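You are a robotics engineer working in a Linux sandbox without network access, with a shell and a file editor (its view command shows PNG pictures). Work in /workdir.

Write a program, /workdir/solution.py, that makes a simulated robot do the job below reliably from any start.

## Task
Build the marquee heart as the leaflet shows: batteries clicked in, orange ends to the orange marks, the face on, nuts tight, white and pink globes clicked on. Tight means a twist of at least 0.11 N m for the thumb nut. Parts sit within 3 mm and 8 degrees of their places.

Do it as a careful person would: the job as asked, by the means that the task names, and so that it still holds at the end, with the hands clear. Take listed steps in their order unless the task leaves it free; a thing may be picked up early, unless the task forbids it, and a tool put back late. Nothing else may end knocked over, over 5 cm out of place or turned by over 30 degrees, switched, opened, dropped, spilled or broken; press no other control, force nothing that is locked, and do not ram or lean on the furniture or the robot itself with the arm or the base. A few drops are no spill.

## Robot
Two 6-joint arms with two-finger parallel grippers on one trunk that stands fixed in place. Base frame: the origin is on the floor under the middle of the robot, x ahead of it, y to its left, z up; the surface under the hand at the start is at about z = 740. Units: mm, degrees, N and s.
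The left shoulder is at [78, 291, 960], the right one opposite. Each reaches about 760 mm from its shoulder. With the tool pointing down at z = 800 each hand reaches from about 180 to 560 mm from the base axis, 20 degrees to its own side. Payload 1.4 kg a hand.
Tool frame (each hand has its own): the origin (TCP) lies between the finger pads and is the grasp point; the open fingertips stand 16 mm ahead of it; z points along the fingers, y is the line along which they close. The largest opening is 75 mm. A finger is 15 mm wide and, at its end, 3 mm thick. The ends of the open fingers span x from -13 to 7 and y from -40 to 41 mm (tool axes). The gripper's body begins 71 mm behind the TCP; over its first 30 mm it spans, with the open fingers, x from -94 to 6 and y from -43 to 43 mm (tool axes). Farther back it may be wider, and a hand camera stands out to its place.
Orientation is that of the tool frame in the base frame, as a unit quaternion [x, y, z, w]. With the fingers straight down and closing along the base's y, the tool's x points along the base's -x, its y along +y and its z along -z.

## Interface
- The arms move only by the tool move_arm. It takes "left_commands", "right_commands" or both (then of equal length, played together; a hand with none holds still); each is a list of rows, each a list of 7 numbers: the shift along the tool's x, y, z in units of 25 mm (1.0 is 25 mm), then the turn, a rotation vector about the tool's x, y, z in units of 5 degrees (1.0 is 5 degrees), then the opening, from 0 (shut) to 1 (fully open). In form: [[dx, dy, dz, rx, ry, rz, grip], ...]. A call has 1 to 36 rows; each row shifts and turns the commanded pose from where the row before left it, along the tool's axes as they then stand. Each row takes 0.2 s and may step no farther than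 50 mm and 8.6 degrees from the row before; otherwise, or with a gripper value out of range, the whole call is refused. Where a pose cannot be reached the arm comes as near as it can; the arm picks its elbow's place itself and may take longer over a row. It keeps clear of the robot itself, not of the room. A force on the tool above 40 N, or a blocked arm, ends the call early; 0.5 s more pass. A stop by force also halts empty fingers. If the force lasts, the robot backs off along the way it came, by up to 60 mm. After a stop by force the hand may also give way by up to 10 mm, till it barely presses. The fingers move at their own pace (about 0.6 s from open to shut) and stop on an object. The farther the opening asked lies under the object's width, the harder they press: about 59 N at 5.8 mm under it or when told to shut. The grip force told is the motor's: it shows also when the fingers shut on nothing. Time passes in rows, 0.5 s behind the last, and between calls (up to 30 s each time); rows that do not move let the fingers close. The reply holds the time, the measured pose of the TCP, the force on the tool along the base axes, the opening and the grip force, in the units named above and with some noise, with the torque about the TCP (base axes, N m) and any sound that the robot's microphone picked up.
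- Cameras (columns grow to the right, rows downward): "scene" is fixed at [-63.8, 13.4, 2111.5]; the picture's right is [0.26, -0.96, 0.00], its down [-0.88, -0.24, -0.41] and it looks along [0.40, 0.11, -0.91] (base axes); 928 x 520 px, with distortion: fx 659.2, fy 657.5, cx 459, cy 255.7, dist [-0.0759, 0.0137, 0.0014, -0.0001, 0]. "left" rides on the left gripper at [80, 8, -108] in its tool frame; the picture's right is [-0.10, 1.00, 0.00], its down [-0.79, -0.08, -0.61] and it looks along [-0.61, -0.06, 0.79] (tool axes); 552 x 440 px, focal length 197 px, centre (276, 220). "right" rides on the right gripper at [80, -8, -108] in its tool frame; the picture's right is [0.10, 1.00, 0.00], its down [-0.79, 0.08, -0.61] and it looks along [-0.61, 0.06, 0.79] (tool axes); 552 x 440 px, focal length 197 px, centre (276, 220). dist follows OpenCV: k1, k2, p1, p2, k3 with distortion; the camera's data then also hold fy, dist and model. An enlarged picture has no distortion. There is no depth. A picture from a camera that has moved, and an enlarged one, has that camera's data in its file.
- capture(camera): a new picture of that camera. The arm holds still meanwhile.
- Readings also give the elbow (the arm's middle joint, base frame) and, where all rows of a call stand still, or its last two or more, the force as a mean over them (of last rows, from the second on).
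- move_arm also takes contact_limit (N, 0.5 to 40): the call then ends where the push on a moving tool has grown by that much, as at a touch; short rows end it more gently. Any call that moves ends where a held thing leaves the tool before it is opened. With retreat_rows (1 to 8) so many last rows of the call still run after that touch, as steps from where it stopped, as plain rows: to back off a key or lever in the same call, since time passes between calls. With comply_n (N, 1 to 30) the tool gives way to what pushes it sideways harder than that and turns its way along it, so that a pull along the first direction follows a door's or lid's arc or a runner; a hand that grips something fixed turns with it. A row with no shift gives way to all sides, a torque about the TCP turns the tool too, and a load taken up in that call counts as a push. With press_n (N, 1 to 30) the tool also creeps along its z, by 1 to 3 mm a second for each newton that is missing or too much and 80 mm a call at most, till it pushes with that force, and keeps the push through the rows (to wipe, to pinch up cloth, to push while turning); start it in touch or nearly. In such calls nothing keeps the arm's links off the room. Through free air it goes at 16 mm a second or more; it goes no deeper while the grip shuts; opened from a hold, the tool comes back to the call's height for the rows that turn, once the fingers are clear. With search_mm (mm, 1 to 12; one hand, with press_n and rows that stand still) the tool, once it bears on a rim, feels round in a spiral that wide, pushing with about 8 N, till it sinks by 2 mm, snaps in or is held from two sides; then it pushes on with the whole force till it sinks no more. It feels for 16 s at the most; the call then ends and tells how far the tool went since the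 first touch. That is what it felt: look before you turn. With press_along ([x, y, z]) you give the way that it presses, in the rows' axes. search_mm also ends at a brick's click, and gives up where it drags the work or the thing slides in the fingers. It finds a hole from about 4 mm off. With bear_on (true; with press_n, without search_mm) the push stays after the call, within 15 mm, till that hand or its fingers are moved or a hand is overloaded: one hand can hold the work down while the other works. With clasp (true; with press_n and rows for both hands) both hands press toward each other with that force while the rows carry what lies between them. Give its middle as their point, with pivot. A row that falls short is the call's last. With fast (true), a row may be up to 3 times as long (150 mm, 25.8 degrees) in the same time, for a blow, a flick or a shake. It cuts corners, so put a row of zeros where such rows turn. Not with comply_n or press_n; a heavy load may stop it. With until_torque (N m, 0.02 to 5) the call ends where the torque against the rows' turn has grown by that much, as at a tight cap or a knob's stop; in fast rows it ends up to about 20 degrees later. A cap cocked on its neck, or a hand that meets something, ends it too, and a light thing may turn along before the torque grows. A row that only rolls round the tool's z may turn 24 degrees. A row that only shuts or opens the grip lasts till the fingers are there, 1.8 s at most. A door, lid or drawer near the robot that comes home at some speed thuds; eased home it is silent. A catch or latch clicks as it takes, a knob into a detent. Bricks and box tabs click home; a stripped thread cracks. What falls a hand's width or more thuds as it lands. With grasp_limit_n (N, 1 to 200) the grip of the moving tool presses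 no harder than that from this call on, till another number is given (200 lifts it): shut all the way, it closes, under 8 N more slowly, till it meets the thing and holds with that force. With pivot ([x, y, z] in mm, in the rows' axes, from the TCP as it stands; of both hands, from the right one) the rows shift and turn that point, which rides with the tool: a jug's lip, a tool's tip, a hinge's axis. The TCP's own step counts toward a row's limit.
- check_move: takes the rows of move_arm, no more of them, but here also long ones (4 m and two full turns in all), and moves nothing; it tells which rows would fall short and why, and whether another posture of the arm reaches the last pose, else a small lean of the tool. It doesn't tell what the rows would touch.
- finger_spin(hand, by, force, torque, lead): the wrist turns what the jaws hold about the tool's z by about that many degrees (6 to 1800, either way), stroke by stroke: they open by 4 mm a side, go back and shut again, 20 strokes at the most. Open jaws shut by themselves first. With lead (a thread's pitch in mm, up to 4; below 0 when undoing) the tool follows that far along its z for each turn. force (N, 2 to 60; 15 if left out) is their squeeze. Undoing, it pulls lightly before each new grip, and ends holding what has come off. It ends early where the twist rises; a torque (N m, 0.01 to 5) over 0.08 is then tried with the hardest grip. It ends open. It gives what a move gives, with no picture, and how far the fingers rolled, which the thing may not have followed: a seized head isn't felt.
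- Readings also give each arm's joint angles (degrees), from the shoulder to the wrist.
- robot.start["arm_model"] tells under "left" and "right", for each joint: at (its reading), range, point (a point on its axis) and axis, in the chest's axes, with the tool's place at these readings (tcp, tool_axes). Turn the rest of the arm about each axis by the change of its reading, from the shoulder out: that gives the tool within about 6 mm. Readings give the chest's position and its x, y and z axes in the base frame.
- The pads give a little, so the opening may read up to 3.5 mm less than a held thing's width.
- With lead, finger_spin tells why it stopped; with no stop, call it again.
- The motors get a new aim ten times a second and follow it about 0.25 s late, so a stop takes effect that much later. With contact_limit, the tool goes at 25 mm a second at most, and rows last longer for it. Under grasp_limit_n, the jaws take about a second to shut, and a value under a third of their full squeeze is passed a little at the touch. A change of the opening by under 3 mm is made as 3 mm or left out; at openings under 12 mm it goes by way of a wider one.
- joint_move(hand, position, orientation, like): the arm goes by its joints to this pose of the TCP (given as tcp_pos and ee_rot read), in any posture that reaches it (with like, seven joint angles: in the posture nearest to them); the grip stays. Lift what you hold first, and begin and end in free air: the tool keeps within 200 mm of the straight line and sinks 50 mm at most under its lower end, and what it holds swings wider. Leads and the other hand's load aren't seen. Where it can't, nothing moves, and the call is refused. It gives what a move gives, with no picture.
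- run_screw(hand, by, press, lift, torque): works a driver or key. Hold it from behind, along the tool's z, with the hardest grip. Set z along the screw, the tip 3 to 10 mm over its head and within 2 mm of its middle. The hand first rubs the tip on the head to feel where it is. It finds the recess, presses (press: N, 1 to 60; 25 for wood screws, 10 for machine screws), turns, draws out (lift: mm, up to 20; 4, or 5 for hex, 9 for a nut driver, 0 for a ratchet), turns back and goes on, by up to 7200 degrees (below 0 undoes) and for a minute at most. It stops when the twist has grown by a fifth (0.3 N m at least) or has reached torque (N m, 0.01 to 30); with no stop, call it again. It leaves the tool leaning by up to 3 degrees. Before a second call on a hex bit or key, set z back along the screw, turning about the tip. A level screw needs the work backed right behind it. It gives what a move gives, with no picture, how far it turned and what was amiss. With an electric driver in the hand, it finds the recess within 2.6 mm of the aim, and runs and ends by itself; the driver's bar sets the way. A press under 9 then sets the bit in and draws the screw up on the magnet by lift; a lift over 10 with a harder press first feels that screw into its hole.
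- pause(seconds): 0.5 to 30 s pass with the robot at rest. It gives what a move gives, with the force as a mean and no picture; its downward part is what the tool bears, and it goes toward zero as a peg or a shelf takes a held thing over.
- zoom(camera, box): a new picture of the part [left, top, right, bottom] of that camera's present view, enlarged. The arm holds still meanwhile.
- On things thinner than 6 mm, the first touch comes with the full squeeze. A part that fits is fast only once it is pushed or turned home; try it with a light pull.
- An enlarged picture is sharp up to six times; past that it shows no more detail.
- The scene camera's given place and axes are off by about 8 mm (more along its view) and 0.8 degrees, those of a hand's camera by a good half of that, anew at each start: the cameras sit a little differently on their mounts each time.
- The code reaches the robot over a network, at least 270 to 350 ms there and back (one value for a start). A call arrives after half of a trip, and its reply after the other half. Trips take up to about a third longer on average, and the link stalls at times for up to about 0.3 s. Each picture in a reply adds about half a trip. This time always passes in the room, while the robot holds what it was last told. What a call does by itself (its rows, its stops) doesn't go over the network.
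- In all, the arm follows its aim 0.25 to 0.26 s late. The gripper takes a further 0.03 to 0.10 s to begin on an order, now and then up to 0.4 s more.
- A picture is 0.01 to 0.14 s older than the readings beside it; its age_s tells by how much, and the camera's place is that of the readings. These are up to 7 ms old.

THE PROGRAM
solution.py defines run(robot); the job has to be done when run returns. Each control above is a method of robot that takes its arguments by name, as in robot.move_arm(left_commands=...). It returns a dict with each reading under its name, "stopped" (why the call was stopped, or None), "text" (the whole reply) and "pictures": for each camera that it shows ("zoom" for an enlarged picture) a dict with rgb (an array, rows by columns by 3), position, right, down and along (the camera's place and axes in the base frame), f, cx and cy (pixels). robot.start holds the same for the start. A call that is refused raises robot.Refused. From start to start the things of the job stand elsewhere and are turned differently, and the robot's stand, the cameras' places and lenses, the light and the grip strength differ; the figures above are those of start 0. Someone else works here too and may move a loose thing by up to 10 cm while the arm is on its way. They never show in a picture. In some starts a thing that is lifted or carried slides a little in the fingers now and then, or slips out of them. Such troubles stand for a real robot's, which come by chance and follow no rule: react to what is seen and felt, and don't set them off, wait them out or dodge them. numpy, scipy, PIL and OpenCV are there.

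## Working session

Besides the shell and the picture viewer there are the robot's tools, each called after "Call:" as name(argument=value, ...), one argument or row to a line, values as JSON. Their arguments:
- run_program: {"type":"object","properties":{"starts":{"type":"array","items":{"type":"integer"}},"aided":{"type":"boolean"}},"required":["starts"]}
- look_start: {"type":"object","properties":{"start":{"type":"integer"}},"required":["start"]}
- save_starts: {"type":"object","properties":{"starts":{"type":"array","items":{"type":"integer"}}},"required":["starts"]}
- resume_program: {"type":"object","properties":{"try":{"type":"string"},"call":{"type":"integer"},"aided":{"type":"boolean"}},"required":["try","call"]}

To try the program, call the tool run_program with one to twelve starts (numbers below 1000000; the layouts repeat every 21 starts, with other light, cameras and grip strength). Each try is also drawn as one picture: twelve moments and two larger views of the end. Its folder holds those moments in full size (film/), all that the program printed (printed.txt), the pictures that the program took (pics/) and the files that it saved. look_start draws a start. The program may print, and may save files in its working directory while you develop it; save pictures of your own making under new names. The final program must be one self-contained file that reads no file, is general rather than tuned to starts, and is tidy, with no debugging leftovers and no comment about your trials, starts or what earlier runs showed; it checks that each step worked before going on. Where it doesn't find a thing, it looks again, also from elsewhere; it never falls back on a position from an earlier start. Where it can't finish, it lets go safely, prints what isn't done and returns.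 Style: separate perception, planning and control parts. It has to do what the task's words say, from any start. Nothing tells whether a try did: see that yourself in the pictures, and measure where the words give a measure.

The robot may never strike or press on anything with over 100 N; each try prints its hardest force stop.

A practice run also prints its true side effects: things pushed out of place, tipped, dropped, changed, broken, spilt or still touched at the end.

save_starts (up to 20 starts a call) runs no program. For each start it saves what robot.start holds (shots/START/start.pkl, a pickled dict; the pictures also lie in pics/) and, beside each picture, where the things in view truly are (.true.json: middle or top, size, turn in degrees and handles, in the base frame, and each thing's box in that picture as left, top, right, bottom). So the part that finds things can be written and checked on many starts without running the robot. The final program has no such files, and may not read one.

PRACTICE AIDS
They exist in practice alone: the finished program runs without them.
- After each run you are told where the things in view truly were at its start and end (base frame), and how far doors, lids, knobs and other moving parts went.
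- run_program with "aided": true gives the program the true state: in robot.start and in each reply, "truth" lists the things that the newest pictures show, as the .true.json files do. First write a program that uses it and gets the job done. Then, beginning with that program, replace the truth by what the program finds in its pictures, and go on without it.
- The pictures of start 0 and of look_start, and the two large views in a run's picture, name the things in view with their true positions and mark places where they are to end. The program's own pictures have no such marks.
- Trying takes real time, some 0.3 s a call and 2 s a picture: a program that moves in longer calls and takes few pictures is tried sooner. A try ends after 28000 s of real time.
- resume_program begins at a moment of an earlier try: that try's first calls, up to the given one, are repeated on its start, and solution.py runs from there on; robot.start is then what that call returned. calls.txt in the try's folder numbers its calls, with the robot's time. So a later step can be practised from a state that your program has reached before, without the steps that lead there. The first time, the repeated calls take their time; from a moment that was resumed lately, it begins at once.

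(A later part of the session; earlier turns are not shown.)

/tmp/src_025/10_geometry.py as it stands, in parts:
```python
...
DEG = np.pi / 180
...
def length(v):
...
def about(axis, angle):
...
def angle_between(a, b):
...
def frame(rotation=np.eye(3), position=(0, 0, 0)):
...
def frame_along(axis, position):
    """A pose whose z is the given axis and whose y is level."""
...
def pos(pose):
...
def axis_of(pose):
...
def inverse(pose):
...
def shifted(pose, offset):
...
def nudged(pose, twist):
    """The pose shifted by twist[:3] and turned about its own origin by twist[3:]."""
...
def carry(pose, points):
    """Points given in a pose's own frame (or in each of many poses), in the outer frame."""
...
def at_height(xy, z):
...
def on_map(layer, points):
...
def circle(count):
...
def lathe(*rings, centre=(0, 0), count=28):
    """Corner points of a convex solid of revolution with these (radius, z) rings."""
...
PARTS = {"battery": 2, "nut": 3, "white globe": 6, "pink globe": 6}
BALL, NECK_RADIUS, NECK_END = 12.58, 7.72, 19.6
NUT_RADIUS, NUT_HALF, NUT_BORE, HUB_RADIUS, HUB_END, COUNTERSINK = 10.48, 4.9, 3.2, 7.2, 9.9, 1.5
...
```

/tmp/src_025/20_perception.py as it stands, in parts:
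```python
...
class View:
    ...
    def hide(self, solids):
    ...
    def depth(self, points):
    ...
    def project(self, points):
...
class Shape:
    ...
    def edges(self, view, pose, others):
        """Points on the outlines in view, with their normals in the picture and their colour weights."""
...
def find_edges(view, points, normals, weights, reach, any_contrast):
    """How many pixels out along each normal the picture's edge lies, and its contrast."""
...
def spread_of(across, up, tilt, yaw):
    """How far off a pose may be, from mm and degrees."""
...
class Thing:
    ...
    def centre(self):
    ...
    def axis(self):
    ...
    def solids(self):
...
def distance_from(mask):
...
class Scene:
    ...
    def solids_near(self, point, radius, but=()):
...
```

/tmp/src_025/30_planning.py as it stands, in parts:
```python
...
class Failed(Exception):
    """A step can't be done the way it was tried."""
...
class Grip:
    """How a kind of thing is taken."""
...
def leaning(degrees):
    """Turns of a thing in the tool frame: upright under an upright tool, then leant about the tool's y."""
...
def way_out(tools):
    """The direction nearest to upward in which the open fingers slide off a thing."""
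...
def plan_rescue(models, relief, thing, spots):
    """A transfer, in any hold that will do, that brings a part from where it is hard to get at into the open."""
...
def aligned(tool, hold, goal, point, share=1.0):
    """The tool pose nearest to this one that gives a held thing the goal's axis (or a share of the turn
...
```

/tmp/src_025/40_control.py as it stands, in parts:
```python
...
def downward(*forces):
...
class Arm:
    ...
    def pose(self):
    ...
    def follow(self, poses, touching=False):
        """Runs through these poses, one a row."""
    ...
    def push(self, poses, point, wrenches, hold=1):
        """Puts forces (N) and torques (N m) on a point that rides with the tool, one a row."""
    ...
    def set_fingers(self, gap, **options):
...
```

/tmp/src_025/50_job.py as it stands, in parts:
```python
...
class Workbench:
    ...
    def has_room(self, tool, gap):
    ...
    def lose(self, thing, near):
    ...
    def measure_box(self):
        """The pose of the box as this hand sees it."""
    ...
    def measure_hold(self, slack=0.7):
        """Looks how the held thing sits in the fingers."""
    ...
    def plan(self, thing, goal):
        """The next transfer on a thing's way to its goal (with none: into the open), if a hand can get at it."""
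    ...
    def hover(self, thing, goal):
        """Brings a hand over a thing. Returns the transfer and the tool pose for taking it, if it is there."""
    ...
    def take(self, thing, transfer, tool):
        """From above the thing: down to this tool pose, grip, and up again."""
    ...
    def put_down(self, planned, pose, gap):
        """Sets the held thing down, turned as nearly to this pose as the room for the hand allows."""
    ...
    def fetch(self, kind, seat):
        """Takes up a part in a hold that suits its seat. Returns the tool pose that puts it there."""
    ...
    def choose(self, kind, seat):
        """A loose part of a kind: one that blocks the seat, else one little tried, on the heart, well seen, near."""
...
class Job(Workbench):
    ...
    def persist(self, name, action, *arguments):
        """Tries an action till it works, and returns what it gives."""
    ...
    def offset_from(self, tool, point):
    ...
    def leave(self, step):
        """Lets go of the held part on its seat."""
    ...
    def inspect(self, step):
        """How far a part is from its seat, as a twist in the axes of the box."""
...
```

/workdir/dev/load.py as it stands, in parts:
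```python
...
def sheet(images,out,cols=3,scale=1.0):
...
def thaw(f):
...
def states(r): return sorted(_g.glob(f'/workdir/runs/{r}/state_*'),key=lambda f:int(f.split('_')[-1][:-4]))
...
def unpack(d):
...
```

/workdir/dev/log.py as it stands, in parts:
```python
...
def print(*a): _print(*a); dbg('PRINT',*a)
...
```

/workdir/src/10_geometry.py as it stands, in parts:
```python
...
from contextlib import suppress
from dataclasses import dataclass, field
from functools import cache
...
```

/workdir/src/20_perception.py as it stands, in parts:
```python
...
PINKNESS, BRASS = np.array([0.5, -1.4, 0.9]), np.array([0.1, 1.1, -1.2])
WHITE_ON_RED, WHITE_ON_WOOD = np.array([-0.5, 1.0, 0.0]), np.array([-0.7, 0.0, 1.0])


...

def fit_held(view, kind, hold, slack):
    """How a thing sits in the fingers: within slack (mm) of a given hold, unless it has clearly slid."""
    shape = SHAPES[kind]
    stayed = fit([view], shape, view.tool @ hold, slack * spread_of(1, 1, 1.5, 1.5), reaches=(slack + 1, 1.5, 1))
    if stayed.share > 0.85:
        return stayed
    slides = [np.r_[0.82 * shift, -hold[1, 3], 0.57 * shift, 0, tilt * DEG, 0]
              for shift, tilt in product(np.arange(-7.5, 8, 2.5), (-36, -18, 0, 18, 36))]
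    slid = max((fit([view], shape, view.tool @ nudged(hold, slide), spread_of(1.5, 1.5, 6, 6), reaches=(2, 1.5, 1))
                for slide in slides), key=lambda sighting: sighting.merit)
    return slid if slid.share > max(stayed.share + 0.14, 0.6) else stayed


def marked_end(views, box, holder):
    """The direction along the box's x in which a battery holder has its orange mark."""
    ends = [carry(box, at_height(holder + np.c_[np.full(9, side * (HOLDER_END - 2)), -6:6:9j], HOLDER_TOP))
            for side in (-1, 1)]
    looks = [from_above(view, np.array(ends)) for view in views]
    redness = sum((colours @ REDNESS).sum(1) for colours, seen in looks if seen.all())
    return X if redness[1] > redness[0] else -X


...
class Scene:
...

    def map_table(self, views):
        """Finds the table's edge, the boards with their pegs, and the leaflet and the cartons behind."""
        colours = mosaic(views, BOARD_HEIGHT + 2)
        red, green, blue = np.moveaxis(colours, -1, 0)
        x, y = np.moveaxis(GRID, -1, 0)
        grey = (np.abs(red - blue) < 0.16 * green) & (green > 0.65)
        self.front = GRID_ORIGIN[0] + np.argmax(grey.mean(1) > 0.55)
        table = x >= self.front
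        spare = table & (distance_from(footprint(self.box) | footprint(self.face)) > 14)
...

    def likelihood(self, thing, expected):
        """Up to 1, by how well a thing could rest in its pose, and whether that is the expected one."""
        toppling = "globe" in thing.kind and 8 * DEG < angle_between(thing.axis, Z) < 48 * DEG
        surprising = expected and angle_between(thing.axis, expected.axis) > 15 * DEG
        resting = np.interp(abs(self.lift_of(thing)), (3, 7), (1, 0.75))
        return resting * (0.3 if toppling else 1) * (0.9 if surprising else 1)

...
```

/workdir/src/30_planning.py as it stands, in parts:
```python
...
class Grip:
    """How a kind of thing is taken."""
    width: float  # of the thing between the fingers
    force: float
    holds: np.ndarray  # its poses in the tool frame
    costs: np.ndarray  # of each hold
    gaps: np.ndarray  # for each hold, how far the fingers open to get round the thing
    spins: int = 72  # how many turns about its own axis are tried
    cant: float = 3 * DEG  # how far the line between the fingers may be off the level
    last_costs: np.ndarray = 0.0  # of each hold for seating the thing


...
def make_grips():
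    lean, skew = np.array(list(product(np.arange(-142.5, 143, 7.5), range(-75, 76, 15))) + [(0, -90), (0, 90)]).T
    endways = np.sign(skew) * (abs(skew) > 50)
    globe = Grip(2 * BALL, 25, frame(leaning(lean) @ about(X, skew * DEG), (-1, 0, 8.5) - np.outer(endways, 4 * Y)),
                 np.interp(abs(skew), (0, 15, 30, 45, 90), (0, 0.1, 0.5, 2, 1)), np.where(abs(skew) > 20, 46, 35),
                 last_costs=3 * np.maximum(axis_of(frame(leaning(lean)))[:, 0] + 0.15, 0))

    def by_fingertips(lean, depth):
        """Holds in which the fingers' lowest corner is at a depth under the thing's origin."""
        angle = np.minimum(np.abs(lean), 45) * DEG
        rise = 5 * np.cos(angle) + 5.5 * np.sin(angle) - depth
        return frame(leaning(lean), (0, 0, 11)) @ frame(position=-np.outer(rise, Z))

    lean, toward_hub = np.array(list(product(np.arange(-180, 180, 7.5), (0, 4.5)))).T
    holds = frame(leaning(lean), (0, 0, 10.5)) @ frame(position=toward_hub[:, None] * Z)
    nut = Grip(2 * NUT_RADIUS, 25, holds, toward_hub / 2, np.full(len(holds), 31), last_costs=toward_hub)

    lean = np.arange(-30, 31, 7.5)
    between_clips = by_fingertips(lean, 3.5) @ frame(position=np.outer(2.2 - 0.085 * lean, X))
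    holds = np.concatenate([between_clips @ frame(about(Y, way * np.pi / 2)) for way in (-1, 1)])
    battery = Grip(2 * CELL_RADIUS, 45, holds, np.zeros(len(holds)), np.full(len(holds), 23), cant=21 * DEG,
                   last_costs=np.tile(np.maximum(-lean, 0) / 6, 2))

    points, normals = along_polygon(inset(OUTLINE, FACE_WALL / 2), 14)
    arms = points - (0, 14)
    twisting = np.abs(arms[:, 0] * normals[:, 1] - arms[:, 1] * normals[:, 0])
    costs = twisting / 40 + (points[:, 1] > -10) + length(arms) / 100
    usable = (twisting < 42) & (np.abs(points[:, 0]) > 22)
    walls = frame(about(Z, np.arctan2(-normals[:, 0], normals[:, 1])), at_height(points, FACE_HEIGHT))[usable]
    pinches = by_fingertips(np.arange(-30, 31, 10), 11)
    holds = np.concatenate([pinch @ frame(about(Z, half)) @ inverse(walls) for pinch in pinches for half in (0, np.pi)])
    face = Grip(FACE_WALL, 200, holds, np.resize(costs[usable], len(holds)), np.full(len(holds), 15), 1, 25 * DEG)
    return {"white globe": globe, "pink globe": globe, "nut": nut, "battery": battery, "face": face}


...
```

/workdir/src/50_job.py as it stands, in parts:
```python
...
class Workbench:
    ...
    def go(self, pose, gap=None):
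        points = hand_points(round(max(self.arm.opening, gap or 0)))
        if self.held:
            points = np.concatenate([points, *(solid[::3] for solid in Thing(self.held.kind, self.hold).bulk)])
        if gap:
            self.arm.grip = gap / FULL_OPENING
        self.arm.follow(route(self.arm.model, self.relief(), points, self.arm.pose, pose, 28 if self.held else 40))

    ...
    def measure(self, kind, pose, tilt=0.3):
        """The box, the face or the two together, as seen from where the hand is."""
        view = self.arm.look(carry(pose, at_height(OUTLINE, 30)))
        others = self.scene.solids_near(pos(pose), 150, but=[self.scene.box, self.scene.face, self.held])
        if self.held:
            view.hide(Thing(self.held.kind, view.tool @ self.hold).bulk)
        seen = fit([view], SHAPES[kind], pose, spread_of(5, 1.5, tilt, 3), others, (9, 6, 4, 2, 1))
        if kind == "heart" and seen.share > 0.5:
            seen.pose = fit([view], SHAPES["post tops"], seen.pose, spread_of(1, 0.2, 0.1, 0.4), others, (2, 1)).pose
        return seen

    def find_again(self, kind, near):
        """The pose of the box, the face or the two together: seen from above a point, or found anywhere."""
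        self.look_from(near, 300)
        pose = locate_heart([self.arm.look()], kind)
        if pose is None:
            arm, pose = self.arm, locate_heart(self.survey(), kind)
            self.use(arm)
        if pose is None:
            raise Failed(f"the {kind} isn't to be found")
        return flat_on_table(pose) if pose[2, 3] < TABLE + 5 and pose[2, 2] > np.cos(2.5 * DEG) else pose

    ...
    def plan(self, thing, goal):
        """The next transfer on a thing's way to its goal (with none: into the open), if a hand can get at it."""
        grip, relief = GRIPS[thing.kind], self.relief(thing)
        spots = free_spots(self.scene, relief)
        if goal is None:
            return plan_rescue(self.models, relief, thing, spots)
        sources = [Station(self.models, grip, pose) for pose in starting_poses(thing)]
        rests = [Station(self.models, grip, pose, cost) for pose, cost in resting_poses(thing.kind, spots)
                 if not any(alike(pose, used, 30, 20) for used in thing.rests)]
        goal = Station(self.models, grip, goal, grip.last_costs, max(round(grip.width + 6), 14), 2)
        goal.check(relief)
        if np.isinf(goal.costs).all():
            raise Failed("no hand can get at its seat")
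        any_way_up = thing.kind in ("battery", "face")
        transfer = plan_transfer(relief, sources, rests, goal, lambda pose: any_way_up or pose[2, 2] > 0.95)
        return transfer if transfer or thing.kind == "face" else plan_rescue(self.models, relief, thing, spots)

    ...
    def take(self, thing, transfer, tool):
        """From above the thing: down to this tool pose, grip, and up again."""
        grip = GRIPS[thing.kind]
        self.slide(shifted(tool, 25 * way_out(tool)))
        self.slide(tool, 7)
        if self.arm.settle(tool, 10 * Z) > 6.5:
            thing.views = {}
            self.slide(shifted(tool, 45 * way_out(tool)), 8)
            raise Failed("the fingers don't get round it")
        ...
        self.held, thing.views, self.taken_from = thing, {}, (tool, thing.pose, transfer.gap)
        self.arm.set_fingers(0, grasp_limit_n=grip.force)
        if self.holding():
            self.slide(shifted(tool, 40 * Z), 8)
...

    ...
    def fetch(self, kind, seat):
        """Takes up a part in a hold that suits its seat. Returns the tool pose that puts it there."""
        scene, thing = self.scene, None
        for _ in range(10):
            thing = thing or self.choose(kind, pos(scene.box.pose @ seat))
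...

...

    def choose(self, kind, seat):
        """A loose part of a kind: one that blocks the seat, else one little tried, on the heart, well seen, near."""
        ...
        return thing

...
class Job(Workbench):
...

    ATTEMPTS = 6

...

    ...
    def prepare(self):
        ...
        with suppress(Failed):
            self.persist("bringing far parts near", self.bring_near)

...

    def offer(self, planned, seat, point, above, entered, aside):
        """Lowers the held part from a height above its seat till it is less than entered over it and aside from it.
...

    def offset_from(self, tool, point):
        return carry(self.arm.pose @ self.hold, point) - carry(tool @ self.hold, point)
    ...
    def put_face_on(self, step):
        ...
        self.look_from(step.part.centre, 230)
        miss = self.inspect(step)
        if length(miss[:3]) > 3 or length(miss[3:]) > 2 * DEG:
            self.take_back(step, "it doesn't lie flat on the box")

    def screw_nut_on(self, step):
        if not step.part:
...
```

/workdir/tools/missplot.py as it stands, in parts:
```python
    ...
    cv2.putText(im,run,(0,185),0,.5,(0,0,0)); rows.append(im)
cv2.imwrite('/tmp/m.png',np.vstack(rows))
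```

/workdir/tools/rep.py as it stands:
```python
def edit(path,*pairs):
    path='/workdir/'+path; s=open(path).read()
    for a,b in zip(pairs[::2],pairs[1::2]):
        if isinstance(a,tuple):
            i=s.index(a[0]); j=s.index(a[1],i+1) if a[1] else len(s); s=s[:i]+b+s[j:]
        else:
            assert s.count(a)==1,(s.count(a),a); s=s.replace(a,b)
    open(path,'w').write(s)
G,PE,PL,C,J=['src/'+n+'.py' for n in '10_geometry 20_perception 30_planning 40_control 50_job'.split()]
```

```bash
cd /workdir && cat > /tmp/e1.py <<'EOF'
import sys; sys.path.insert(0,'/workdir/tools')
from rep import *
edit(G,'from dataclasses import dataclass, field','from dataclasses import dataclass, field, replace')
edit(PE,'''WHITE_ON_RED, WHITE_ON_WOOD = np.array([-0.5, 1.0, 0.0]), np.array([-0.7, 0.0, 1.0])
''','''WHITE_ON_RED, WHITE_ON_WOOD, PINK_ON_RED = np.array([(-0.5, 1.0, 0.0), (-0.7, 0.0, 1.0), (-0.3, 0.0, 1.0)])
''',
('def fit_held(','def marked_end'),'''def fit_held(view, kind, hold, slack):
    """How a thing sits in the fingers: within slack (mm) of a given hold, unless it has clearly slid or turned."""
    shape = SHAPES[kind]
    seen = fit([view], shape, view.tool @ hold, slack * spread_of(1, 1, 1.5, 1.5), reaches=(slack + 1, 1.5, 1))
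    to_beat = seen.share
    for tilts in ((0,), (-36, -18, 18, 36)):
        if to_beat > 0.85:
            break
        slides = [np.r_[0.82 * shift, -hold[1, 3], 0.57 * shift, 0, tilt * DEG, 0]
                  for shift, tilt in product(np.arange(-7.5, 8, 2.5), tilts)]
        slid = max((fit([view], shape, view.tool @ nudged(hold, slide), spread_of(1.5, 1.5, 6, 6), reaches=(2, 1.5, 1))
                    for slide in slides), key=lambda sighting: sighting.merit)
        seen = slid if slid.share > max(to_beat + 0.14, 0.6) else seen
        to_beat = max(to_beat, slid.share)
    return seen


''',
'''    def map_table(self, views):''','''    def fit_heart(self, view, kind, guess, tilt, held):
        """The box, the face or the two together with their globes, near a guess that is so many degrees off level."""
        globes = [part for part in self.parts if "globe" in part.kind and part.seat is not None]
        balls = [(Thing(globe.kind, globe.seat).solids[0], WHITE_ON_RED if "white" in globe.kind else PINK_ON_RED)
                 for globe in globes]
        whole, fine = (replace(SHAPES[name], solids=SHAPES[name].solids + balls) for name in (kind, "post tops"))
        others = self.solids_near(pos(guess), 150, but=[self.box, self.face, held, *globes])
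        seen = fit([view], whole, guess, spread_of(5, 1.5, tilt, 3), others, (9, 6, 4, 2, 1))
        if kind == "heart" and seen.share > 0.5:
            seen.pose = fit([view], fine, seen.pose, spread_of(1, 0.2, 0.1, 0.4), others, (2, 1)).pose
        return seen

    def map_table(self, views):''',
'''    def likelihood(self, thing, expected):''','''    def may_roll_off(self, thing):
        """Whether a thing is a globe on the rim of a board, from where it would roll as far as the table's edge."""
        raised = np.concatenate(thing.solids)[:, 2].min() > TABLE + BOARD_HEIGHT / 2
        on_rim = raised and on_map(distance_from(self.level == 0), thing.centre) < 14
        return "globe" in thing.kind and on_rim and thing.centre[0] < self.front + 115

    def likelihood(self, thing, expected):''')
edit(PL,'''    force: float
''','''    forces: tuple  # with which the fingers shut, one after the other
''','Grip(2 * BALL, 25, frame(leaning(lean) @ about(X, skew * DEG), (-1, 0, 8.5) - np.outer(endways, 4 * Y)),',
'Grip(2 * BALL, (25,), frame(leaning(lean) @ about(X, skew * DEG), (-1, 0, 8.5) - np.outer(endways, 4 * Y)),',
'Grip(2 * NUT_RADIUS, 25,','Grip(2 * NUT_RADIUS, (25,),','Grip(2 * CELL_RADIUS, 45,','Grip(2 * CELL_RADIUS, (5, 45),',
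'Grip(FACE_WALL, 200,','Grip(FACE_WALL, (200,),')
edit(J,('''        others = self.scene.solids_near(pos(pose), 150''','''    def find_again'''),'''        if self.held:
            view.hide(Thing(self.held.kind, view.tool @ self.hold).bulk)
        return self.scene.fit_heart(view, kind, pose, tilt, self.held)

''',
'''        if pose is None:
            arm, pose''','''        if pose is None or pose[2, 3] < TABLE - 8:
            arm, pose''',
'''            return plan_rescue(self.models, relief, thing, spots)
        sources''','''            return plan_rescue(self.models, relief, thing, [spot for spot in spots if spot[0][2] == TABLE] or spots)
        sources''',
'''        grip = GRIPS[thing.kind]
        self.slide(shifted(tool, 25 * way_out(tool)))''','''        self.slide(shifted(tool, 25 * way_out(tool)))''',
'''        self.arm.set_fingers(0, grasp_limit_n=grip.force)
''','''        for force in GRIPS[thing.kind].forces:
            self.arm.set_fingers(0, grasp_limit_n=force)
''',
('''        scene, thing = self.scene, None
''','''    def choose'''),'''        thing = self.choose(kind, pos(self.scene.box.pose @ seat))
        for _ in range(8):
            found = self.hover(thing, self.scene.box.pose @ seat)
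            if not found:
                self.lose(thing, thing.centre)
                raise Failed("it isn't where it was")
            transfer, tool = found
            self.take(thing, transfer, tool)
            if transfer.last:
                return transfer.place
            self.put_down(transfer.place, transfer.target, transfer.gap)
        raise Failed("it can't be brought into a hold that suits its seat")

    def lay_out(self):
        """Brings into the open the parts that lie at the very end of the arms' reach or might roll off the table."""
        for thing in sorted(self.scene.parts, key=lambda part: part.centre[0]):
            far = min(length((thing.centre - pos(model.base))[:2]) for model in self.models) > 675
            if thing.tries < 2 and (far or self.scene.may_roll_off(thing)):
                thing.tries += 1
                found = self.hover(thing, None)
                if found:
                    transfer, tool = found
                    self.take(thing, transfer, tool)
                    self.put_down(transfer.place, transfer.target, transfer.gap)

''','ATTEMPTS = 6','ATTEMPTS = 8',
'self.persist("bringing far parts near", self.bring_near)','self.persist("laying the parts out", self.lay_out)',
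('''    def offer(self''','''    def offset_from'''),'''    def take_aim(self, planned, seat, point):
        """Looks at the held part and at the box. Returns the tool pose that puts the part on its seat."""
        self.measure_hold()
        tool = aligned(planned, self.hold, self.measure_box() @ seat, point)
        correction = angle_between(axis_of(tool), axis_of(planned))
        if correction > 10 * DEG and not self.has_room(tool, self.arm.opening + 7):
            raise Failed("it has slid too far in the fingers")
        return tool

    def touch_down(self, tool, point, allowance=ORIGIN):
        """Lowers the held part till it bears lightly on something."""
        self.slide(shifted(tool, allowance - 2 * Z), 2, touching=True)
        self.arm.push(shifted(tool, self.offset_from(tool, point)[2] * Z), pos(self.hold), downward(1.5, 3))

    def offer(self, planned, seat, point, above, entered, aside):
        """Lowers the held part from a height above its seat till it is less than entered over it and aside from it.

        point is the point of the part that has to meet the seat. Returns the tool pose for the seated part.
        """
        self.go(shifted(planned, (above + 12) * Z))
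        allowance = np.zeros(3)  # for the way in which the arm keeps missing
        for attempt in range(8):
            tool = self.take_aim(planned, seat, point)
            for _ in range(5):
                self.arm.follow([shifted(tool, allowance + (above + height) * Z) for height in (9, 9, 6, 3, 1, 0)])
                miss = at_height(self.offset_from(tool, point), 0)
                if length(miss) < 1.3:
                    break
                allowance -= 0.5 * miss
            self.touch_down(tool, point, allowance)
            offset = self.offset_from(tool, point)
            if offset[2] < entered and length(offset[:2]) < aside + 2 * attempt:
                return tool
            allowance -= 0.4 * at_height(offset, 0).clip(-3, 3)
            self.slide(shifted(tool, (above + 12) * Z), 7)
        raise Failed("it doesn't find its seat")

''',
('''    def screw_nut_on''','''        miss = self.inspect(step)
        if length(miss[:2]) > 3.5'''),'''    def set_nut_on(self, step):
        """Sets a nut on its stud, and lets go when it is seen to be in the middle."""
        planned, hub = self.fetch("nut", step.seat), -HUB_END * Z
        self.offer(planned, step.seat, hub, 12, 9, 3.1)
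        for tolerance in (1.1, 1.2, 1.4, 1.6, 1.8):
            tool = self.take_aim(planned, step.seat, hub)
            if length(self.offset_from(tool, hub)[:2]) < tolerance:
                break
            self.touch_down(tool, hub)
        self.leave(step)

    def screw_nut_on(self, step):
        if not step.part:
            self.set_nut_on(step)
''')
EOF
python /tmp/e1.py && awk 'length>120{print FILENAME": "FNR}' src/*.py; cat dev/nutdata.py | head -40; ls -la /tmp/held.pkl /tmp/heart.pkl /tmp/nut*.pkl; cat tools/nutseat.py
```

```text
# datasets of nut pictures: held (with the hold expected from the pick), lying (refresh) and on the stud (inspect)
exec(open('/workdir/dev/load.py').read())
num=lambda s:np.array(re.findall(r'-?\d+\.?\d*(?:e[-+]\d+)?',s),float)
H,R,I=[],[],[]
def pack(r,L,n):
    e=L[n]; w=e['view']; (k,p),=e['reply']['pictures'].items()
    i=sum(len(x['reply']['pictures']) for x in L[1:n]); return dict(run=r,n=n,p=dict(p),w=w,file=f'/workdir/runs/{r}/pics/{files[i]}',start=L[0]['reply'],tint=tint[w['hand']])
for d in sorted(sum((_g.glob(f'/workdir/runs/{b}_*') for b in sys.argv[1:]),[])):
    r=d.split('/')[-1]; L=log_of(r); step=''; exp=None; last=None; k=0
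    files=[f for f in sorted((f for f in os.listdir(d+'/pics') if f.endswith('.png')),key=lambda f:int(f.split('_')[0])) if int(f.split('_')[0])>0]
    tint={h:grey_of(np.array(Image.open(f'{d}/pics/000_{h}.png'))) for h in ('left','right')}
    for l in open(d+'/dbg.txt'):
        if not l.startswith('['): continue
        n=int(l[1:l.index(']')])
        if '=====' in l: step=l
        if 'nut' not in step: continue
        if 'refresh nut True' in l: v=num(l.split('True')[1]); last=frame_along(v[3:6],v[:3]); R.append((pack(r,L,n),last,v[6]))
        if 'fingers 0 ->' in l and 'move' in L[n-1] and last is not None: exp=inverse(L[n-1]['move']['pose'])@last; k=0; up=last[2,2]
        if '] hold ' in l: v=num(l.split('hold')[1]); H.append((pack(r,L,n),exp,v,k,up)); k+=1
        if '] inspect' in l: I.append((pack(r,L,n),pack(r,L,n-1),num(l.split('inspect')[1])[:6],step))
pickle.dump((H,R,I),open('/tmp/nut.pkl','wb')); print(len(H),len(R),len(I))
-rw-r--r-- 1 agent agent  568532 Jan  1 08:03 /tmp/heart.pkl
-rw-r--r-- 1 agent agent 1739552 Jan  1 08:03 /tmp/held.pkl
-rw-r--r-- 1 agent agent 1314489 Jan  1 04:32 /tmp/nut.pkl
import glob,re,sys,numpy as np
num=lambda s:np.array(re.findall(r'-?\d+\.?\d*',s),float)
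for d in sorted(sum((glob.glob(f'/workdir/runs/{b}_*') for b in sys.argv[1:]),[])):
    L=open(d+'/dbg.txt').read().split('\n'); step=''; out=[]; gl=[]
    for i,l in enumerate(L):
        if '=====' in l: step=l.split('=====')[1].split('call')[0].strip()
        if ' offset ' in l and 'push' in L[i-1]:
            o=num(l.split('offset')[1])
            if 'nut' in step and 'fingers' in L[i+1]:
                res=[x for x in L[i+1:i+6] if 'inspect' in x or 'FAILED' in x]
                m=[x for x in L[i-12:i] if 'measure heart' in x][-1]
                out.append(f"{o[0]:.0f},{o[1]:.0f},{o[2]:.1f}(z{num(m.split('heart')[1])[2]:.1f})"+('X' if any('FAILED' in x for x in res) else f">{num(res[0].split('inspect')[1])[2]:.1f}"))
            if 'globe' in step: gl.append(o[2])
    print(d[-3:],*out,'| globes',np.round(np.percentile(gl,[10,50,90]),1) if gl else '')
```

```bash
cd /workdir && cat > /tmp/t22.py <<'EOF'
exec(open('/workdir/dev/load.py').read())
D=pickle.load(open('/tmp/held.pkl','rb'))
def old(view, kind, hold, slack):
    shape = SHAPES[kind]
    stayed = fit([view], shape, view.tool @ hold, slack * spread_of(1, 1, 1.5, 1.5), reaches=(slack + 1, 1.5, 1))
    if stayed.share > 0.85:
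        return stayed,stayed
    slides = [np.r_[0.82 * shift, -hold[1, 3], 0.57 * shift, 0, tilt * DEG, 0]
              for shift, tilt in product(np.arange(-7.5, 8, 2.5), (-36, -18, 0, 18, 36))]
    slid = max((fit([view], shape, view.tool @ nudged(hold, slide), spread_of(1.5, 1.5, 6, 6), reaches=(2, 1.5, 1))
                for slide in slides), key=lambda sighting: sighting.merit)
    return (slid if slid.share > max(stayed.share + 0.14, 0.6) else stayed),stayed
C=[d for d in D if d['prev'] is not None and (length(d['x'][:3]-d['prev'][:3])>1.5 or angle_between(d['x'][3:6],d['prev'][3:6])>6*DEG or d['x'][6]<.6)]
print(len(D),len(C))
for d in C[int(sys.argv[1])::2]:
    v=unpack(d); hold=frame_along(d['prev'][3:6],d['prev'][:3])
    o,st=old(v,d['kind'],hold,.7); n=fit_held(v,d['kind'],hold,.7)
    f=lambda s:(lambda h:f"d{length(pos(h)-pos(hold)):.1f} a{angle_between(axis_of(h),axis_of(hold))/DEG:.0f} q{s.share:.2f}")(inverse(v.tool)@s.pose)
    print(d['r'][-3:],d['n'],d['kind'][0],d['prev'][3:6],'| stay',f(st),'| old',f(o),'| new',f(n),'DIFF' if f(o)!=f(n) else '',flush=True)
EOF
export OMP_NUM_THREADS=1; (python /tmp/t22.py 0 > /tmp/o0 2>&1 & python /tmp/t22.py 1 > /tmp/o1 2>&1; wait); sort /tmp/o0 /tmp/o1 | cut -c1-170
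```

```text
1681 28
1681 28
420 1014 w [-0.67 -0.05 -0.74] | stay d0.7 a0 q0.29 | old d2.9 a41 q0.90 | new d2.9 a2 q0.86 DIFF
420 1049 w [-0.96 -0.02 -0.29] | stay d0.5 a1 q0.75 | old d0.2 a25 q0.93 | new d0.5 a1 q0.75 DIFF
420 1458 p [-0.7  -0.   -0.71] | stay d2.0 a0 q0.88 | old d2.0 a0 q0.88 | new d2.0 a0 q0.88 
421 1214 p [ 0.38 -0.92 -0.11] | stay d2.2 a2 q0.76 | old d2.2 a2 q0.76 | new d2.2 a2 q0.76 
421 736 w [ 0.88 -0.39 -0.27] | stay d0.6 a0 q0.72 | old d1.2 a21 q0.86 | new d0.6 a0 q0.72 DIFF
425 1048 w [-0.96 -0.27 -0.04] | stay d0.4 a0 q0.72 | old d1.6 a10 q0.87 | new d1.6 a10 q0.87 
428 876 w [-0.39  0.05 -0.92] | stay d1.9 a1 q0.95 | old d1.9 a1 q0.95 | new d1.9 a1 q0.95 
429 1152 p [-0.51  0.01 -0.86] | stay d2.9 a1 q0.92 | old d2.9 a1 q0.92 | new d2.9 a1 q0.92 
429 1189 p [ 0.52  0.01 -0.85] | stay d0.4 a0 q0.85 | old d0.5 a29 q1.00 | new d0.4 a0 q0.85 DIFF
432 791 w [ 0.86 -0.51 -0.01] | stay d0.4 a0 q0.75 | old d0.6 a36 q0.96 | new d0.6 a36 q0.96 
438 577 w [ 0.85 -0.22 -0.48] | stay d0.5 a0 q0.73 | old d1.1 a18 q0.89 | new d0.5 a0 q0.73 DIFF
525 1121 p [-0.9   0.01 -0.44] | stay d1.2 a1 q0.70 | old d0.3 a19 q0.95 | new d2.4 a5 q0.92 DIFF
525 1138 p [-0.59 -0.01 -0.8 ] | stay d0.3 a0 q0.72 | old d4.4 a1 q0.99 | new d4.4 a1 q0.99 
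525 1267 p [-0.88  0.01 -0.48] | stay d1.7 a1 q0.92 | old d1.7 a1 q0.92 | new d1.7 a1 q0.92 
525 808 w [-1.   -0.    0.05] | stay d0.2 a0 q0.61 | old d1.7 a9 q0.90 | new d1.7 a9 q0.90 
525 840 w [-0.72 -0.   -0.69] | stay d0.1 a0 q0.80 | old d0.1 a0 q0.80 | new d0.1 a0 q0.80 
526 670 w [ 0.63 -0.57 -0.52] | stay d0.6 a1 q0.79 | old d2.3 a2 q1.00 | new d2.3 a2 q1.00 
526 977 p [-0.35 -0.06 -0.93] | stay d2.0 a1 q0.96 | old d2.0 a1 q0.96 | new d2.0 a1 q0.96 
528 1146 p [-0.89  0.   -0.45] | stay d0.6 a0 q0.29 | old d2.6 a3 q1.00 | new d2.6 a3 q1.00 
528 760 w [-0.86  0.01 -0.51] | stay d1.8 a1 q0.99 | old d1.8 a1 q0.99 | new d1.8 a1 q0.99 
528 967 w [-0.39 -0.03 -0.92] | stay d2.7 a1 q0.95 | old d2.7 a1 q0.95 | new d2.7 a1 q0.95 
532 1030 p [-0.89  0.02 -0.46] | stay d0.6 a0 q0.27 | old d2.4 a3 q0.98 | new d2.4 a3 q0.98 
532 1230 p [-0.88 -0.01 -0.48] | stay d1.9 a0 q0.99 | old d1.9 a0 q0.99 | new d1.9 a0 q0.99 
532 953 w [-0.27 -0.   -0.96] | stay d2.0 a0 q0.97 | old d2.0 a0 q0.97 | new d2.0 a0 q0.97 
540 681 w [-1.    0.06 -0.03] | stay d0.3 a1 q0.68 | old d0.4 a15 q0.90 | new d0.7 a13 q0.89 DIFF
540 788 w [-0.94  0.11  0.33] | stay d0.1 a1 q0.76 | old d0.4 a8 q0.93 | new d0.4 a8 q0.93 
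543 863 w [-1.   -0.    0.04] | stay d0.4 a0 q0.69 | old d0.4 a0 q0.69 | new d0.4 a0 q0.69 
543 977 p [ 0.63 -0.01 -0.78] | stay d1.8 a0 q1.00 | old d1.8 a0 q1.00 | new d1.8 a0 q1.00 
```

```bash
cd /workdir && cat > /tmp/t23.py <<'EOF'
exec(open('/workdir/dev/load.py').read())
D=pickle.load(open('/tmp/held.pkl','rb'))
want={('420',1014),('420',1049),('421',736),('429',1189),('432',791),('438',577),('525',1121),('525',840),('525',877),('540',681),('425',1048)}
ims=[]
for i,d in enumerate(D):
    if (d['r'][-3:],d['n']) not in want: continue
    prev=d['prev'] if d['prev'] is not None else np.r_[d['x'][:3],-.72,0,-.69]
    v=unpack(d); hold=frame_along(prev[3:6],prev[:3]); shape=SHAPES[d['kind']]
    st=fit([v],shape,v.tool@hold,.7*spread_of(1,1,1.5,1.5),reaches=(1.7,1.5,1))
    R=[max((fit([v],shape,v.tool@nudged(hold,np.r_[.82*s,-hold[1,3],.57*s,0,t*DEG,0]),spread_of(1.5,1.5,6,6),reaches=(2,1.5,1)) for s,t in product(np.arange(-7.5,8,2.5),T)),key=lambda s:s.merit) for T in((0,),(-36,-18,18,36))]
    f=lambda s:(lambda h:f"d{length(pos(h)-pos(hold)):.1f} a{angle_between(axis_of(h),axis_of(hold))/DEG:.0f} q{s.share:.2f} n{s.count}")(inverse(v.tool)@s.pose)
    print(d['r'][-3:],d['n'],'stay',f(st),'| slid',f(R[0]),'| turned',f(R[1]),'logged',d['x'][3:7])
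    im=np.ascontiguousarray(v.rgb.copy())
    for s,c in zip(R,((0,255,0),(255,0,0))):
        for u in v.project(shape.edges(v,s.pose,())[0]): cv2.circle(im,tuple(np.round(u).astype(int)),2,c,-1)
    cv2.putText(im,f"{d['r'][-3:]} {d['n']}",(5,25),0,.9,(255,255,0),2); ims.append(im)
sheet(ims,'/tmp/m.png',4,.7)
EOF
OMP_NUM_THREADS=1 python /tmp/t23.py
```

```text
420 1014 stay d0.7 a0 q0.29 n83 | slid d2.9 a2 q0.86 n84 | turned d2.9 a41 q0.90 n86 logged [-0.99 -0.05 -0.1   0.88]
420 1049 stay d0.5 a1 q0.75 n89 | slid d0.9 a2 q0.81 n88 | turned d0.2 a25 q0.93 n84 logged [-0.99 -0.02  0.14  0.92]
421 736 stay d0.6 a0 q0.72 n56 | slid d1.7 a2 q0.81 n56 | turned d1.2 a21 q0.86 n60 logged [ 0.74 -0.27 -0.61  0.87]
425 1048 stay d0.4 a0 q0.72 n78 | slid d1.6 a10 q0.87 n76 | turned d0.5 a14 q0.89 n72 logged [-0.96 -0.23  0.14  0.88]
429 1189 stay d0.4 a0 q0.85 n53 | slid d0.5 a1 q0.85 n54 | turned d0.5 a29 q1.00 n63 logged [ 0.87  0.03 -0.49  1.  ]
432 791 stay d0.4 a0 q0.75 n58 | slid d0.7 a3 q0.78 n59 | turned d0.6 a36 q0.96 n57 logged [ 0.66 -0.48 -0.58  0.96]
438 577 stay d0.5 a0 q0.73 n60 | slid d1.3 a7 q0.78 n72 | turned d1.1 a18 q0.89 n57 logged [ 0.79 -0.16 -0.59  0.91]
525 840 stay d0.1 a0 q0.80 n90 | slid d0.1 a0 q0.82 n87 | turned d0.5 a30 q0.92 n90 logged [-0.97 -0.04 -0.26  0.94]
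525 877 stay d0.0 a0 q0.91 n88 | slid d0.1 a1 q0.90 n88 | turned d0.1 a36 q0.97 n88 logged [-0.99 -0.02 -0.15  0.97]
525 1121 stay d1.2 a1 q0.70 n87 | slid d2.4 a5 q0.92 n87 | turned d0.3 a19 q0.95 n87 logged [-0.99  0.02 -0.16  0.93]
540 681 stay d0.3 a1 q0.68 n85 | slid d0.7 a13 q0.89 n81 | turned d0.4 a15 q0.90 n81 logged [-0.98  0.05  0.19  0.9 ]
```

View /tmp/m.png

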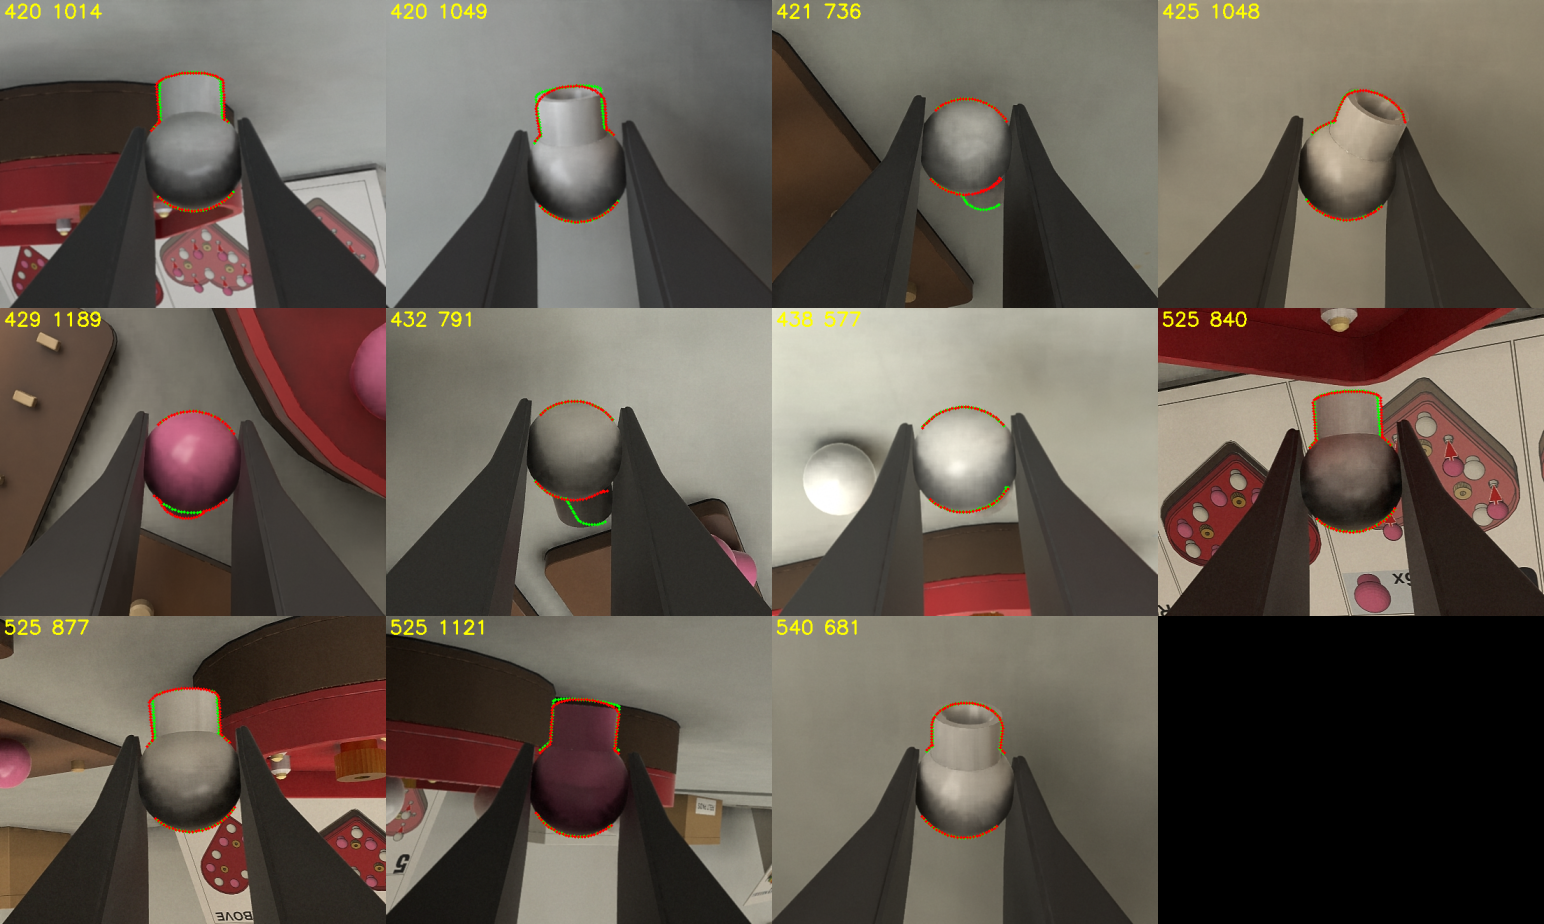

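```bash
cd /workdir
cat > /tmp/t24.py <<'EOF'
exec(open('/workdir/dev/load.py').read())
D=pickle.load(open('/tmp/held.pkl','rb'))
D=[d for d in D if d['x'][3]<-.3 and abs(d['x'][4])<.15]
from collections import defaultdict
out=defaultdict(list)
for d in D[::2]:
    v=unpack(d); hold=frame_along(d['x'][3:6],d['x'][:3]); sh=SHAPES[d['kind']]
    s=fit([v],sh,v.tool@hold,.7*spread_of(1,1,1.5,1.5),reaches=(1.7,1.5,1))
    p,n,w=sh.edges(v,s.pose,()); o,c=find_edges(v,p,n,w,1.5,True); l=carry(inverse(s.pose),p); mm=o*v.depth(p)/v.f
    side=(l[:,2]<-10.5)&(l[:,2]>-19)&(abs(length(l[:,:2])-NECK_RADIUS)<.1)&(c>.06); end=(l[:,2]<-19.5)&(c>.06); ball=(abs(length(l)-BALL)<.1)&(c>.06)&(l[:,2]>-8)
    if side.sum()>4 and end.sum()>4: out[d['r'][-3:]].append([np.median(mm[k]) for k in(side,end,ball)]+[d['x'][5]])
for r,a in out.items(): a=np.array(a); print(r,int(r)%21,len(a),np.median(a,0)[:3])
A=np.concatenate(list(map(np.array,out.values())))
for lo,hi in((-1,-.85),(-.85,-.6),(-.6,-.3),(-.3,.5)):
    k=(A[:,3]>=lo)&(A[:,3]<hi); print(lo,hi,k.sum(),np.median(A[k],0)[:3],A[k].std(0)[:3])
EOF
OMP_NUM_THREADS=1 python /tmp/t24.py
```

```text
420 0 23 [ 0.21  0.   -0.01]
421 1 11 [0.24 0.01 0.  ]
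422 2 1 [0.33 0.01 0.01]
423 3 15 [ 0.26  0.   -0.01]
425 5 21 [ 0.2   0.01 -0.  ]
428 8 9 [ 0.34  0.01 -0.  ]
429 9 17 [ 0.31  0.01 -0.  ]
432 12 21 [ 0.23  0.   -0.01]
433 13 13 [ 0.24  0.02 -0.  ]
434 14 10 [ 0.19  0.   -0.01]
438 18 17 [ 0.25  0.01 -0.  ]
525 0 25 [ 0.19  0.01 -0.  ]
526 1 14 [ 0.28  0.01 -0.02]
527 2 14 [0.26 0.01 0.01]
528 3 17 [ 0.3   0.   -0.01]
529 4 3 [0.2  0.02 0.01]
532 7 16 [0.24 0.01 0.  ]
535 10 15 [ 0.33 -0.   -0.02]
540 15 20 [ 0.25  0.01 -0.01]
541 16 11 [0.32 0.01 0.01]
542 17 13 [0.31 0.02 0.01]
543 18 19 [0.25 0.01 0.  ]
544 19 11 [ 0.22  0.01 -0.01]
-1 -0.85 121 [ 0.34  0.01 -0.01] [0.06 0.01 0.03]
-0.85 -0.6 53 [ 0.24  0.01 -0.  ] [0.1  0.02 0.05]
-0.6 -0.3 101 [0.23 0.01 0.  ] [0.08 0.12 0.03]
-0.3 0.5 61 [ 0.14  0.   -0.01] [0.1  0.16 0.02]
```

```bash
cd /workdir && cat > /tmp/t25.py <<'EOF'
exec(open('/workdir/dev/load.py').read())
D=pickle.load(open('/tmp/held.pkl','rb'))
V=[]
for d in D:
    if d['prev'] is not None or d['x'][3]>-.1: continue
    v=unpack(d); up=rot(v.tool).T@Z
    if angle_between(up,d['x'][3:6])<7*DEG: V.append((d,v,up))
V=V[::2]; print(len(V))
for r,e in [((7.72,19.6),(8.0,19.6),(8.0,19.3)),((8.0,19.9),(8.1,19.5),(7.9,19.5))][int(sys.argv[1])]:
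    A=[]
    for d,v,up in V:
        s0=SHAPES[d['kind']]; sh=replace(s0,solids=[s0.solids[0],(lathe((r,-e),(r,-9)),s0.solids[1][1])])
        s=fit([v],sh,v.tool@frame_along(up,d['x'][:3]),spread_of(1,1,.05,.05),reaches=(1.7,1.5,1))
        b=fit([v],replace(s0,solids=[s0.solids[0],(sh.solids[1][0],None)]),s.pose,spread_of(1,1,.01,.01),reaches=(1,))
        p,n,w=sh.edges(v,b.pose,()); o,c=find_edges(v,p,n,w,1.5,True); l=carry(inverse(b.pose),p); mm=o*v.depth(p)/v.f
        side=(l[:,2]<-10.5)&(l[:,2]>-19)&(abs(length(l[:,:2])-r)<.1)&(c>.06); end=(l[:,2]<.1-e)&(c>.06)
        if side.sum()>3 and end.sum()>4: A.append([up[0],np.median(mm[side]),np.median(mm[end]),s.share])
    A=np.array(A)
    print(r,e,*[f"| {k.sum()} {np.median(A[k,1:3],0)} q{A[k,3].mean():.3f}" for lo,hi in((-1,-.7),(-.7,-.45),(-.45,-.3),(-.3,0)) for k in[(A[:,0]>=lo)&(A[:,0]<hi)] if k.any()])
EOF
export OMP_NUM_THREADS=1; (python /tmp/t25.py 0 > /tmp/o0 2>&1 & python /tmp/t25.py 1 > /tmp/o1 2>&1; wait); cat /tmp/o0 /tmp/o1
```

```text
121
7.72 19.6 | 1 [0.4  0.01] q0.861 | 15 [0.31 0.04] q0.912 | 48 [0.29 0.09] q0.948 | 55 [0.29 0.1 ] q0.936
8.0 19.6 | 1 [ 0.14 -0.05] q0.965 | 15 [ 0.07 -0.06] q0.943 | 48 [ 0.05 -0.03] q0.964 | 54 [ 0.05 -0.07] q0.946
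8.0 19.3 | 1 [0.12 0.13] q0.964 | 15 [0.04 0.1 ] q0.944 | 48 [0.03 0.09] q0.972 | 54 [0.03 0.03] q0.950
121
8.0 19.9 | 1 [ 0.19 -0.17] q0.965 | 15 [ 0.1  -0.21] q0.934 | 48 [ 0.07 -0.18] q0.960 | 54 [ 0.08 -0.19] q0.939
8.1 19.5 | 1 [ 0.04 -0.02] q0.976 | 15 [-0.02 -0.05] q0.942 | 48 [-0.04 -0.04] q0.966 | 55 [-0.04 -0.09] q0.944
7.9 19.5 | 1 [0.23 0.02] q0.964 | 15 [0.15 0.02] q0.942 | 48 [0.13 0.06] q0.964 | 55 [0.14 0.02] q0.949
```

```bash
cd /workdir && sed -i 's/BALL, NECK_RADIUS, NECK_END = 12.58, 7.72, 19.6/BALL, NECK_RADIUS, NECK_END = 12.58, 8.05, 19.45/' src/10_geometry.py && cat > /tmp/t26.py <<'EOF'
exec(open('/workdir/dev/load.py').read())
import glob
R=sorted((d.split('/')[-1] for b in('023','024','025') for d in glob.glob(f'/workdir/runs/{b}_*')),key=lambda r:(int(r.split('start')[1])%21,r))
for r in R[int(sys.argv[1])::2]:
    j=thaw(states(r)[0]); S=j.scene; out=[]
    for g in sorted(S.parts,key=lambda p:p.centre[0]):
        if S.may_roll_off(g):
            t0=time.time(); t=j.plan(g,None)
            out.append(f"{g.kind[0]}{g.centre.round().astype(int).tolist()} az{g.axis[2]:.1f} -> "+(f"{'LR'[t.arm]} {pos(t.target).round().astype(int).tolist()} tilt {angle_between(axis_of(t.pick),-Z)/DEG:.0f} end {abs(t.pick[:3,1]@g.axis):.2f} {time.time()-t0:.0f}s" if t else 'NONE'))
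            if t: g.pose=t.target
    if out: print(f"L{int(r.split('start')[1])%21:02d}",r[-3:],f'front {S.front}',' | '.join(out),flush=True)
EOF
export OMP_NUM_THREADS=1; (python /tmp/t26.py 0 > /tmp/o0 2>&1 & python /tmp/t26.py 1 > /tmp/o1 2>&1; wait); sort /tmp/o0 /tmp/o1
```

```text
L01 421 front 251 p[355, -270, 759] az-0.6 -> R [384, -444, 753] tilt 0 end 0.76 1s
L01 526 front 251 p[356, -271, 759] az0.1 -> R [384, -444, 753] tilt 2 end 0.85 1s
L04 319 front 208 w[250, -191, 762] az0.1 -> R [400, -368, 753] tilt 2 end 0.28 1s
L04 529 front 207 w[248, -192, 763] az0.3 -> R [400, -368, 753] tilt 0 end 0.29 1s
L07 322 front 268 p[374, -215, 759] az0.1 -> R [400, -388, 753] tilt 2 end 0.31 1s
L07 532 front 269 p[375, -215, 760] az0.1 -> R [400, -388, 753] tilt 4 end 0.21 1s
L08 428 front 265 p[314, -237, 760] az-0.0 -> R [444, -420, 753] tilt 2 end 0.99 1s | w[370, -331, 760] az0.0 -> R [392, -400, 753] tilt 2 end 0.97 1s
L09 429 front 258 p[339, -139, 760] az0.1 -> R [400, -416, 753] tilt 0 end 0.65 1s
L13 433 front 255 p[356, -73, 761] az-0.0 -> R [400, -328, 753] tilt 2 end 0.70 1s
L14 434 front 260 p[356, -247, 759] az-0.1 -> R [388, -384, 753] tilt 2 end 0.99 1s
L15 540 front 210 p[274, -232, 757] az-0.5 -> R [400, -392, 753] tilt 4 end 0.83 1s
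L16 331 front 211 w[288, -108, 763] az-0.0 -> R [400, -404, 753] tilt 2 end 0.77 1s
L16 541 front 211 w[288, -108, 763] az-0.0 -> R [400, -404, 753] tilt 0 end 0.85 1s
```

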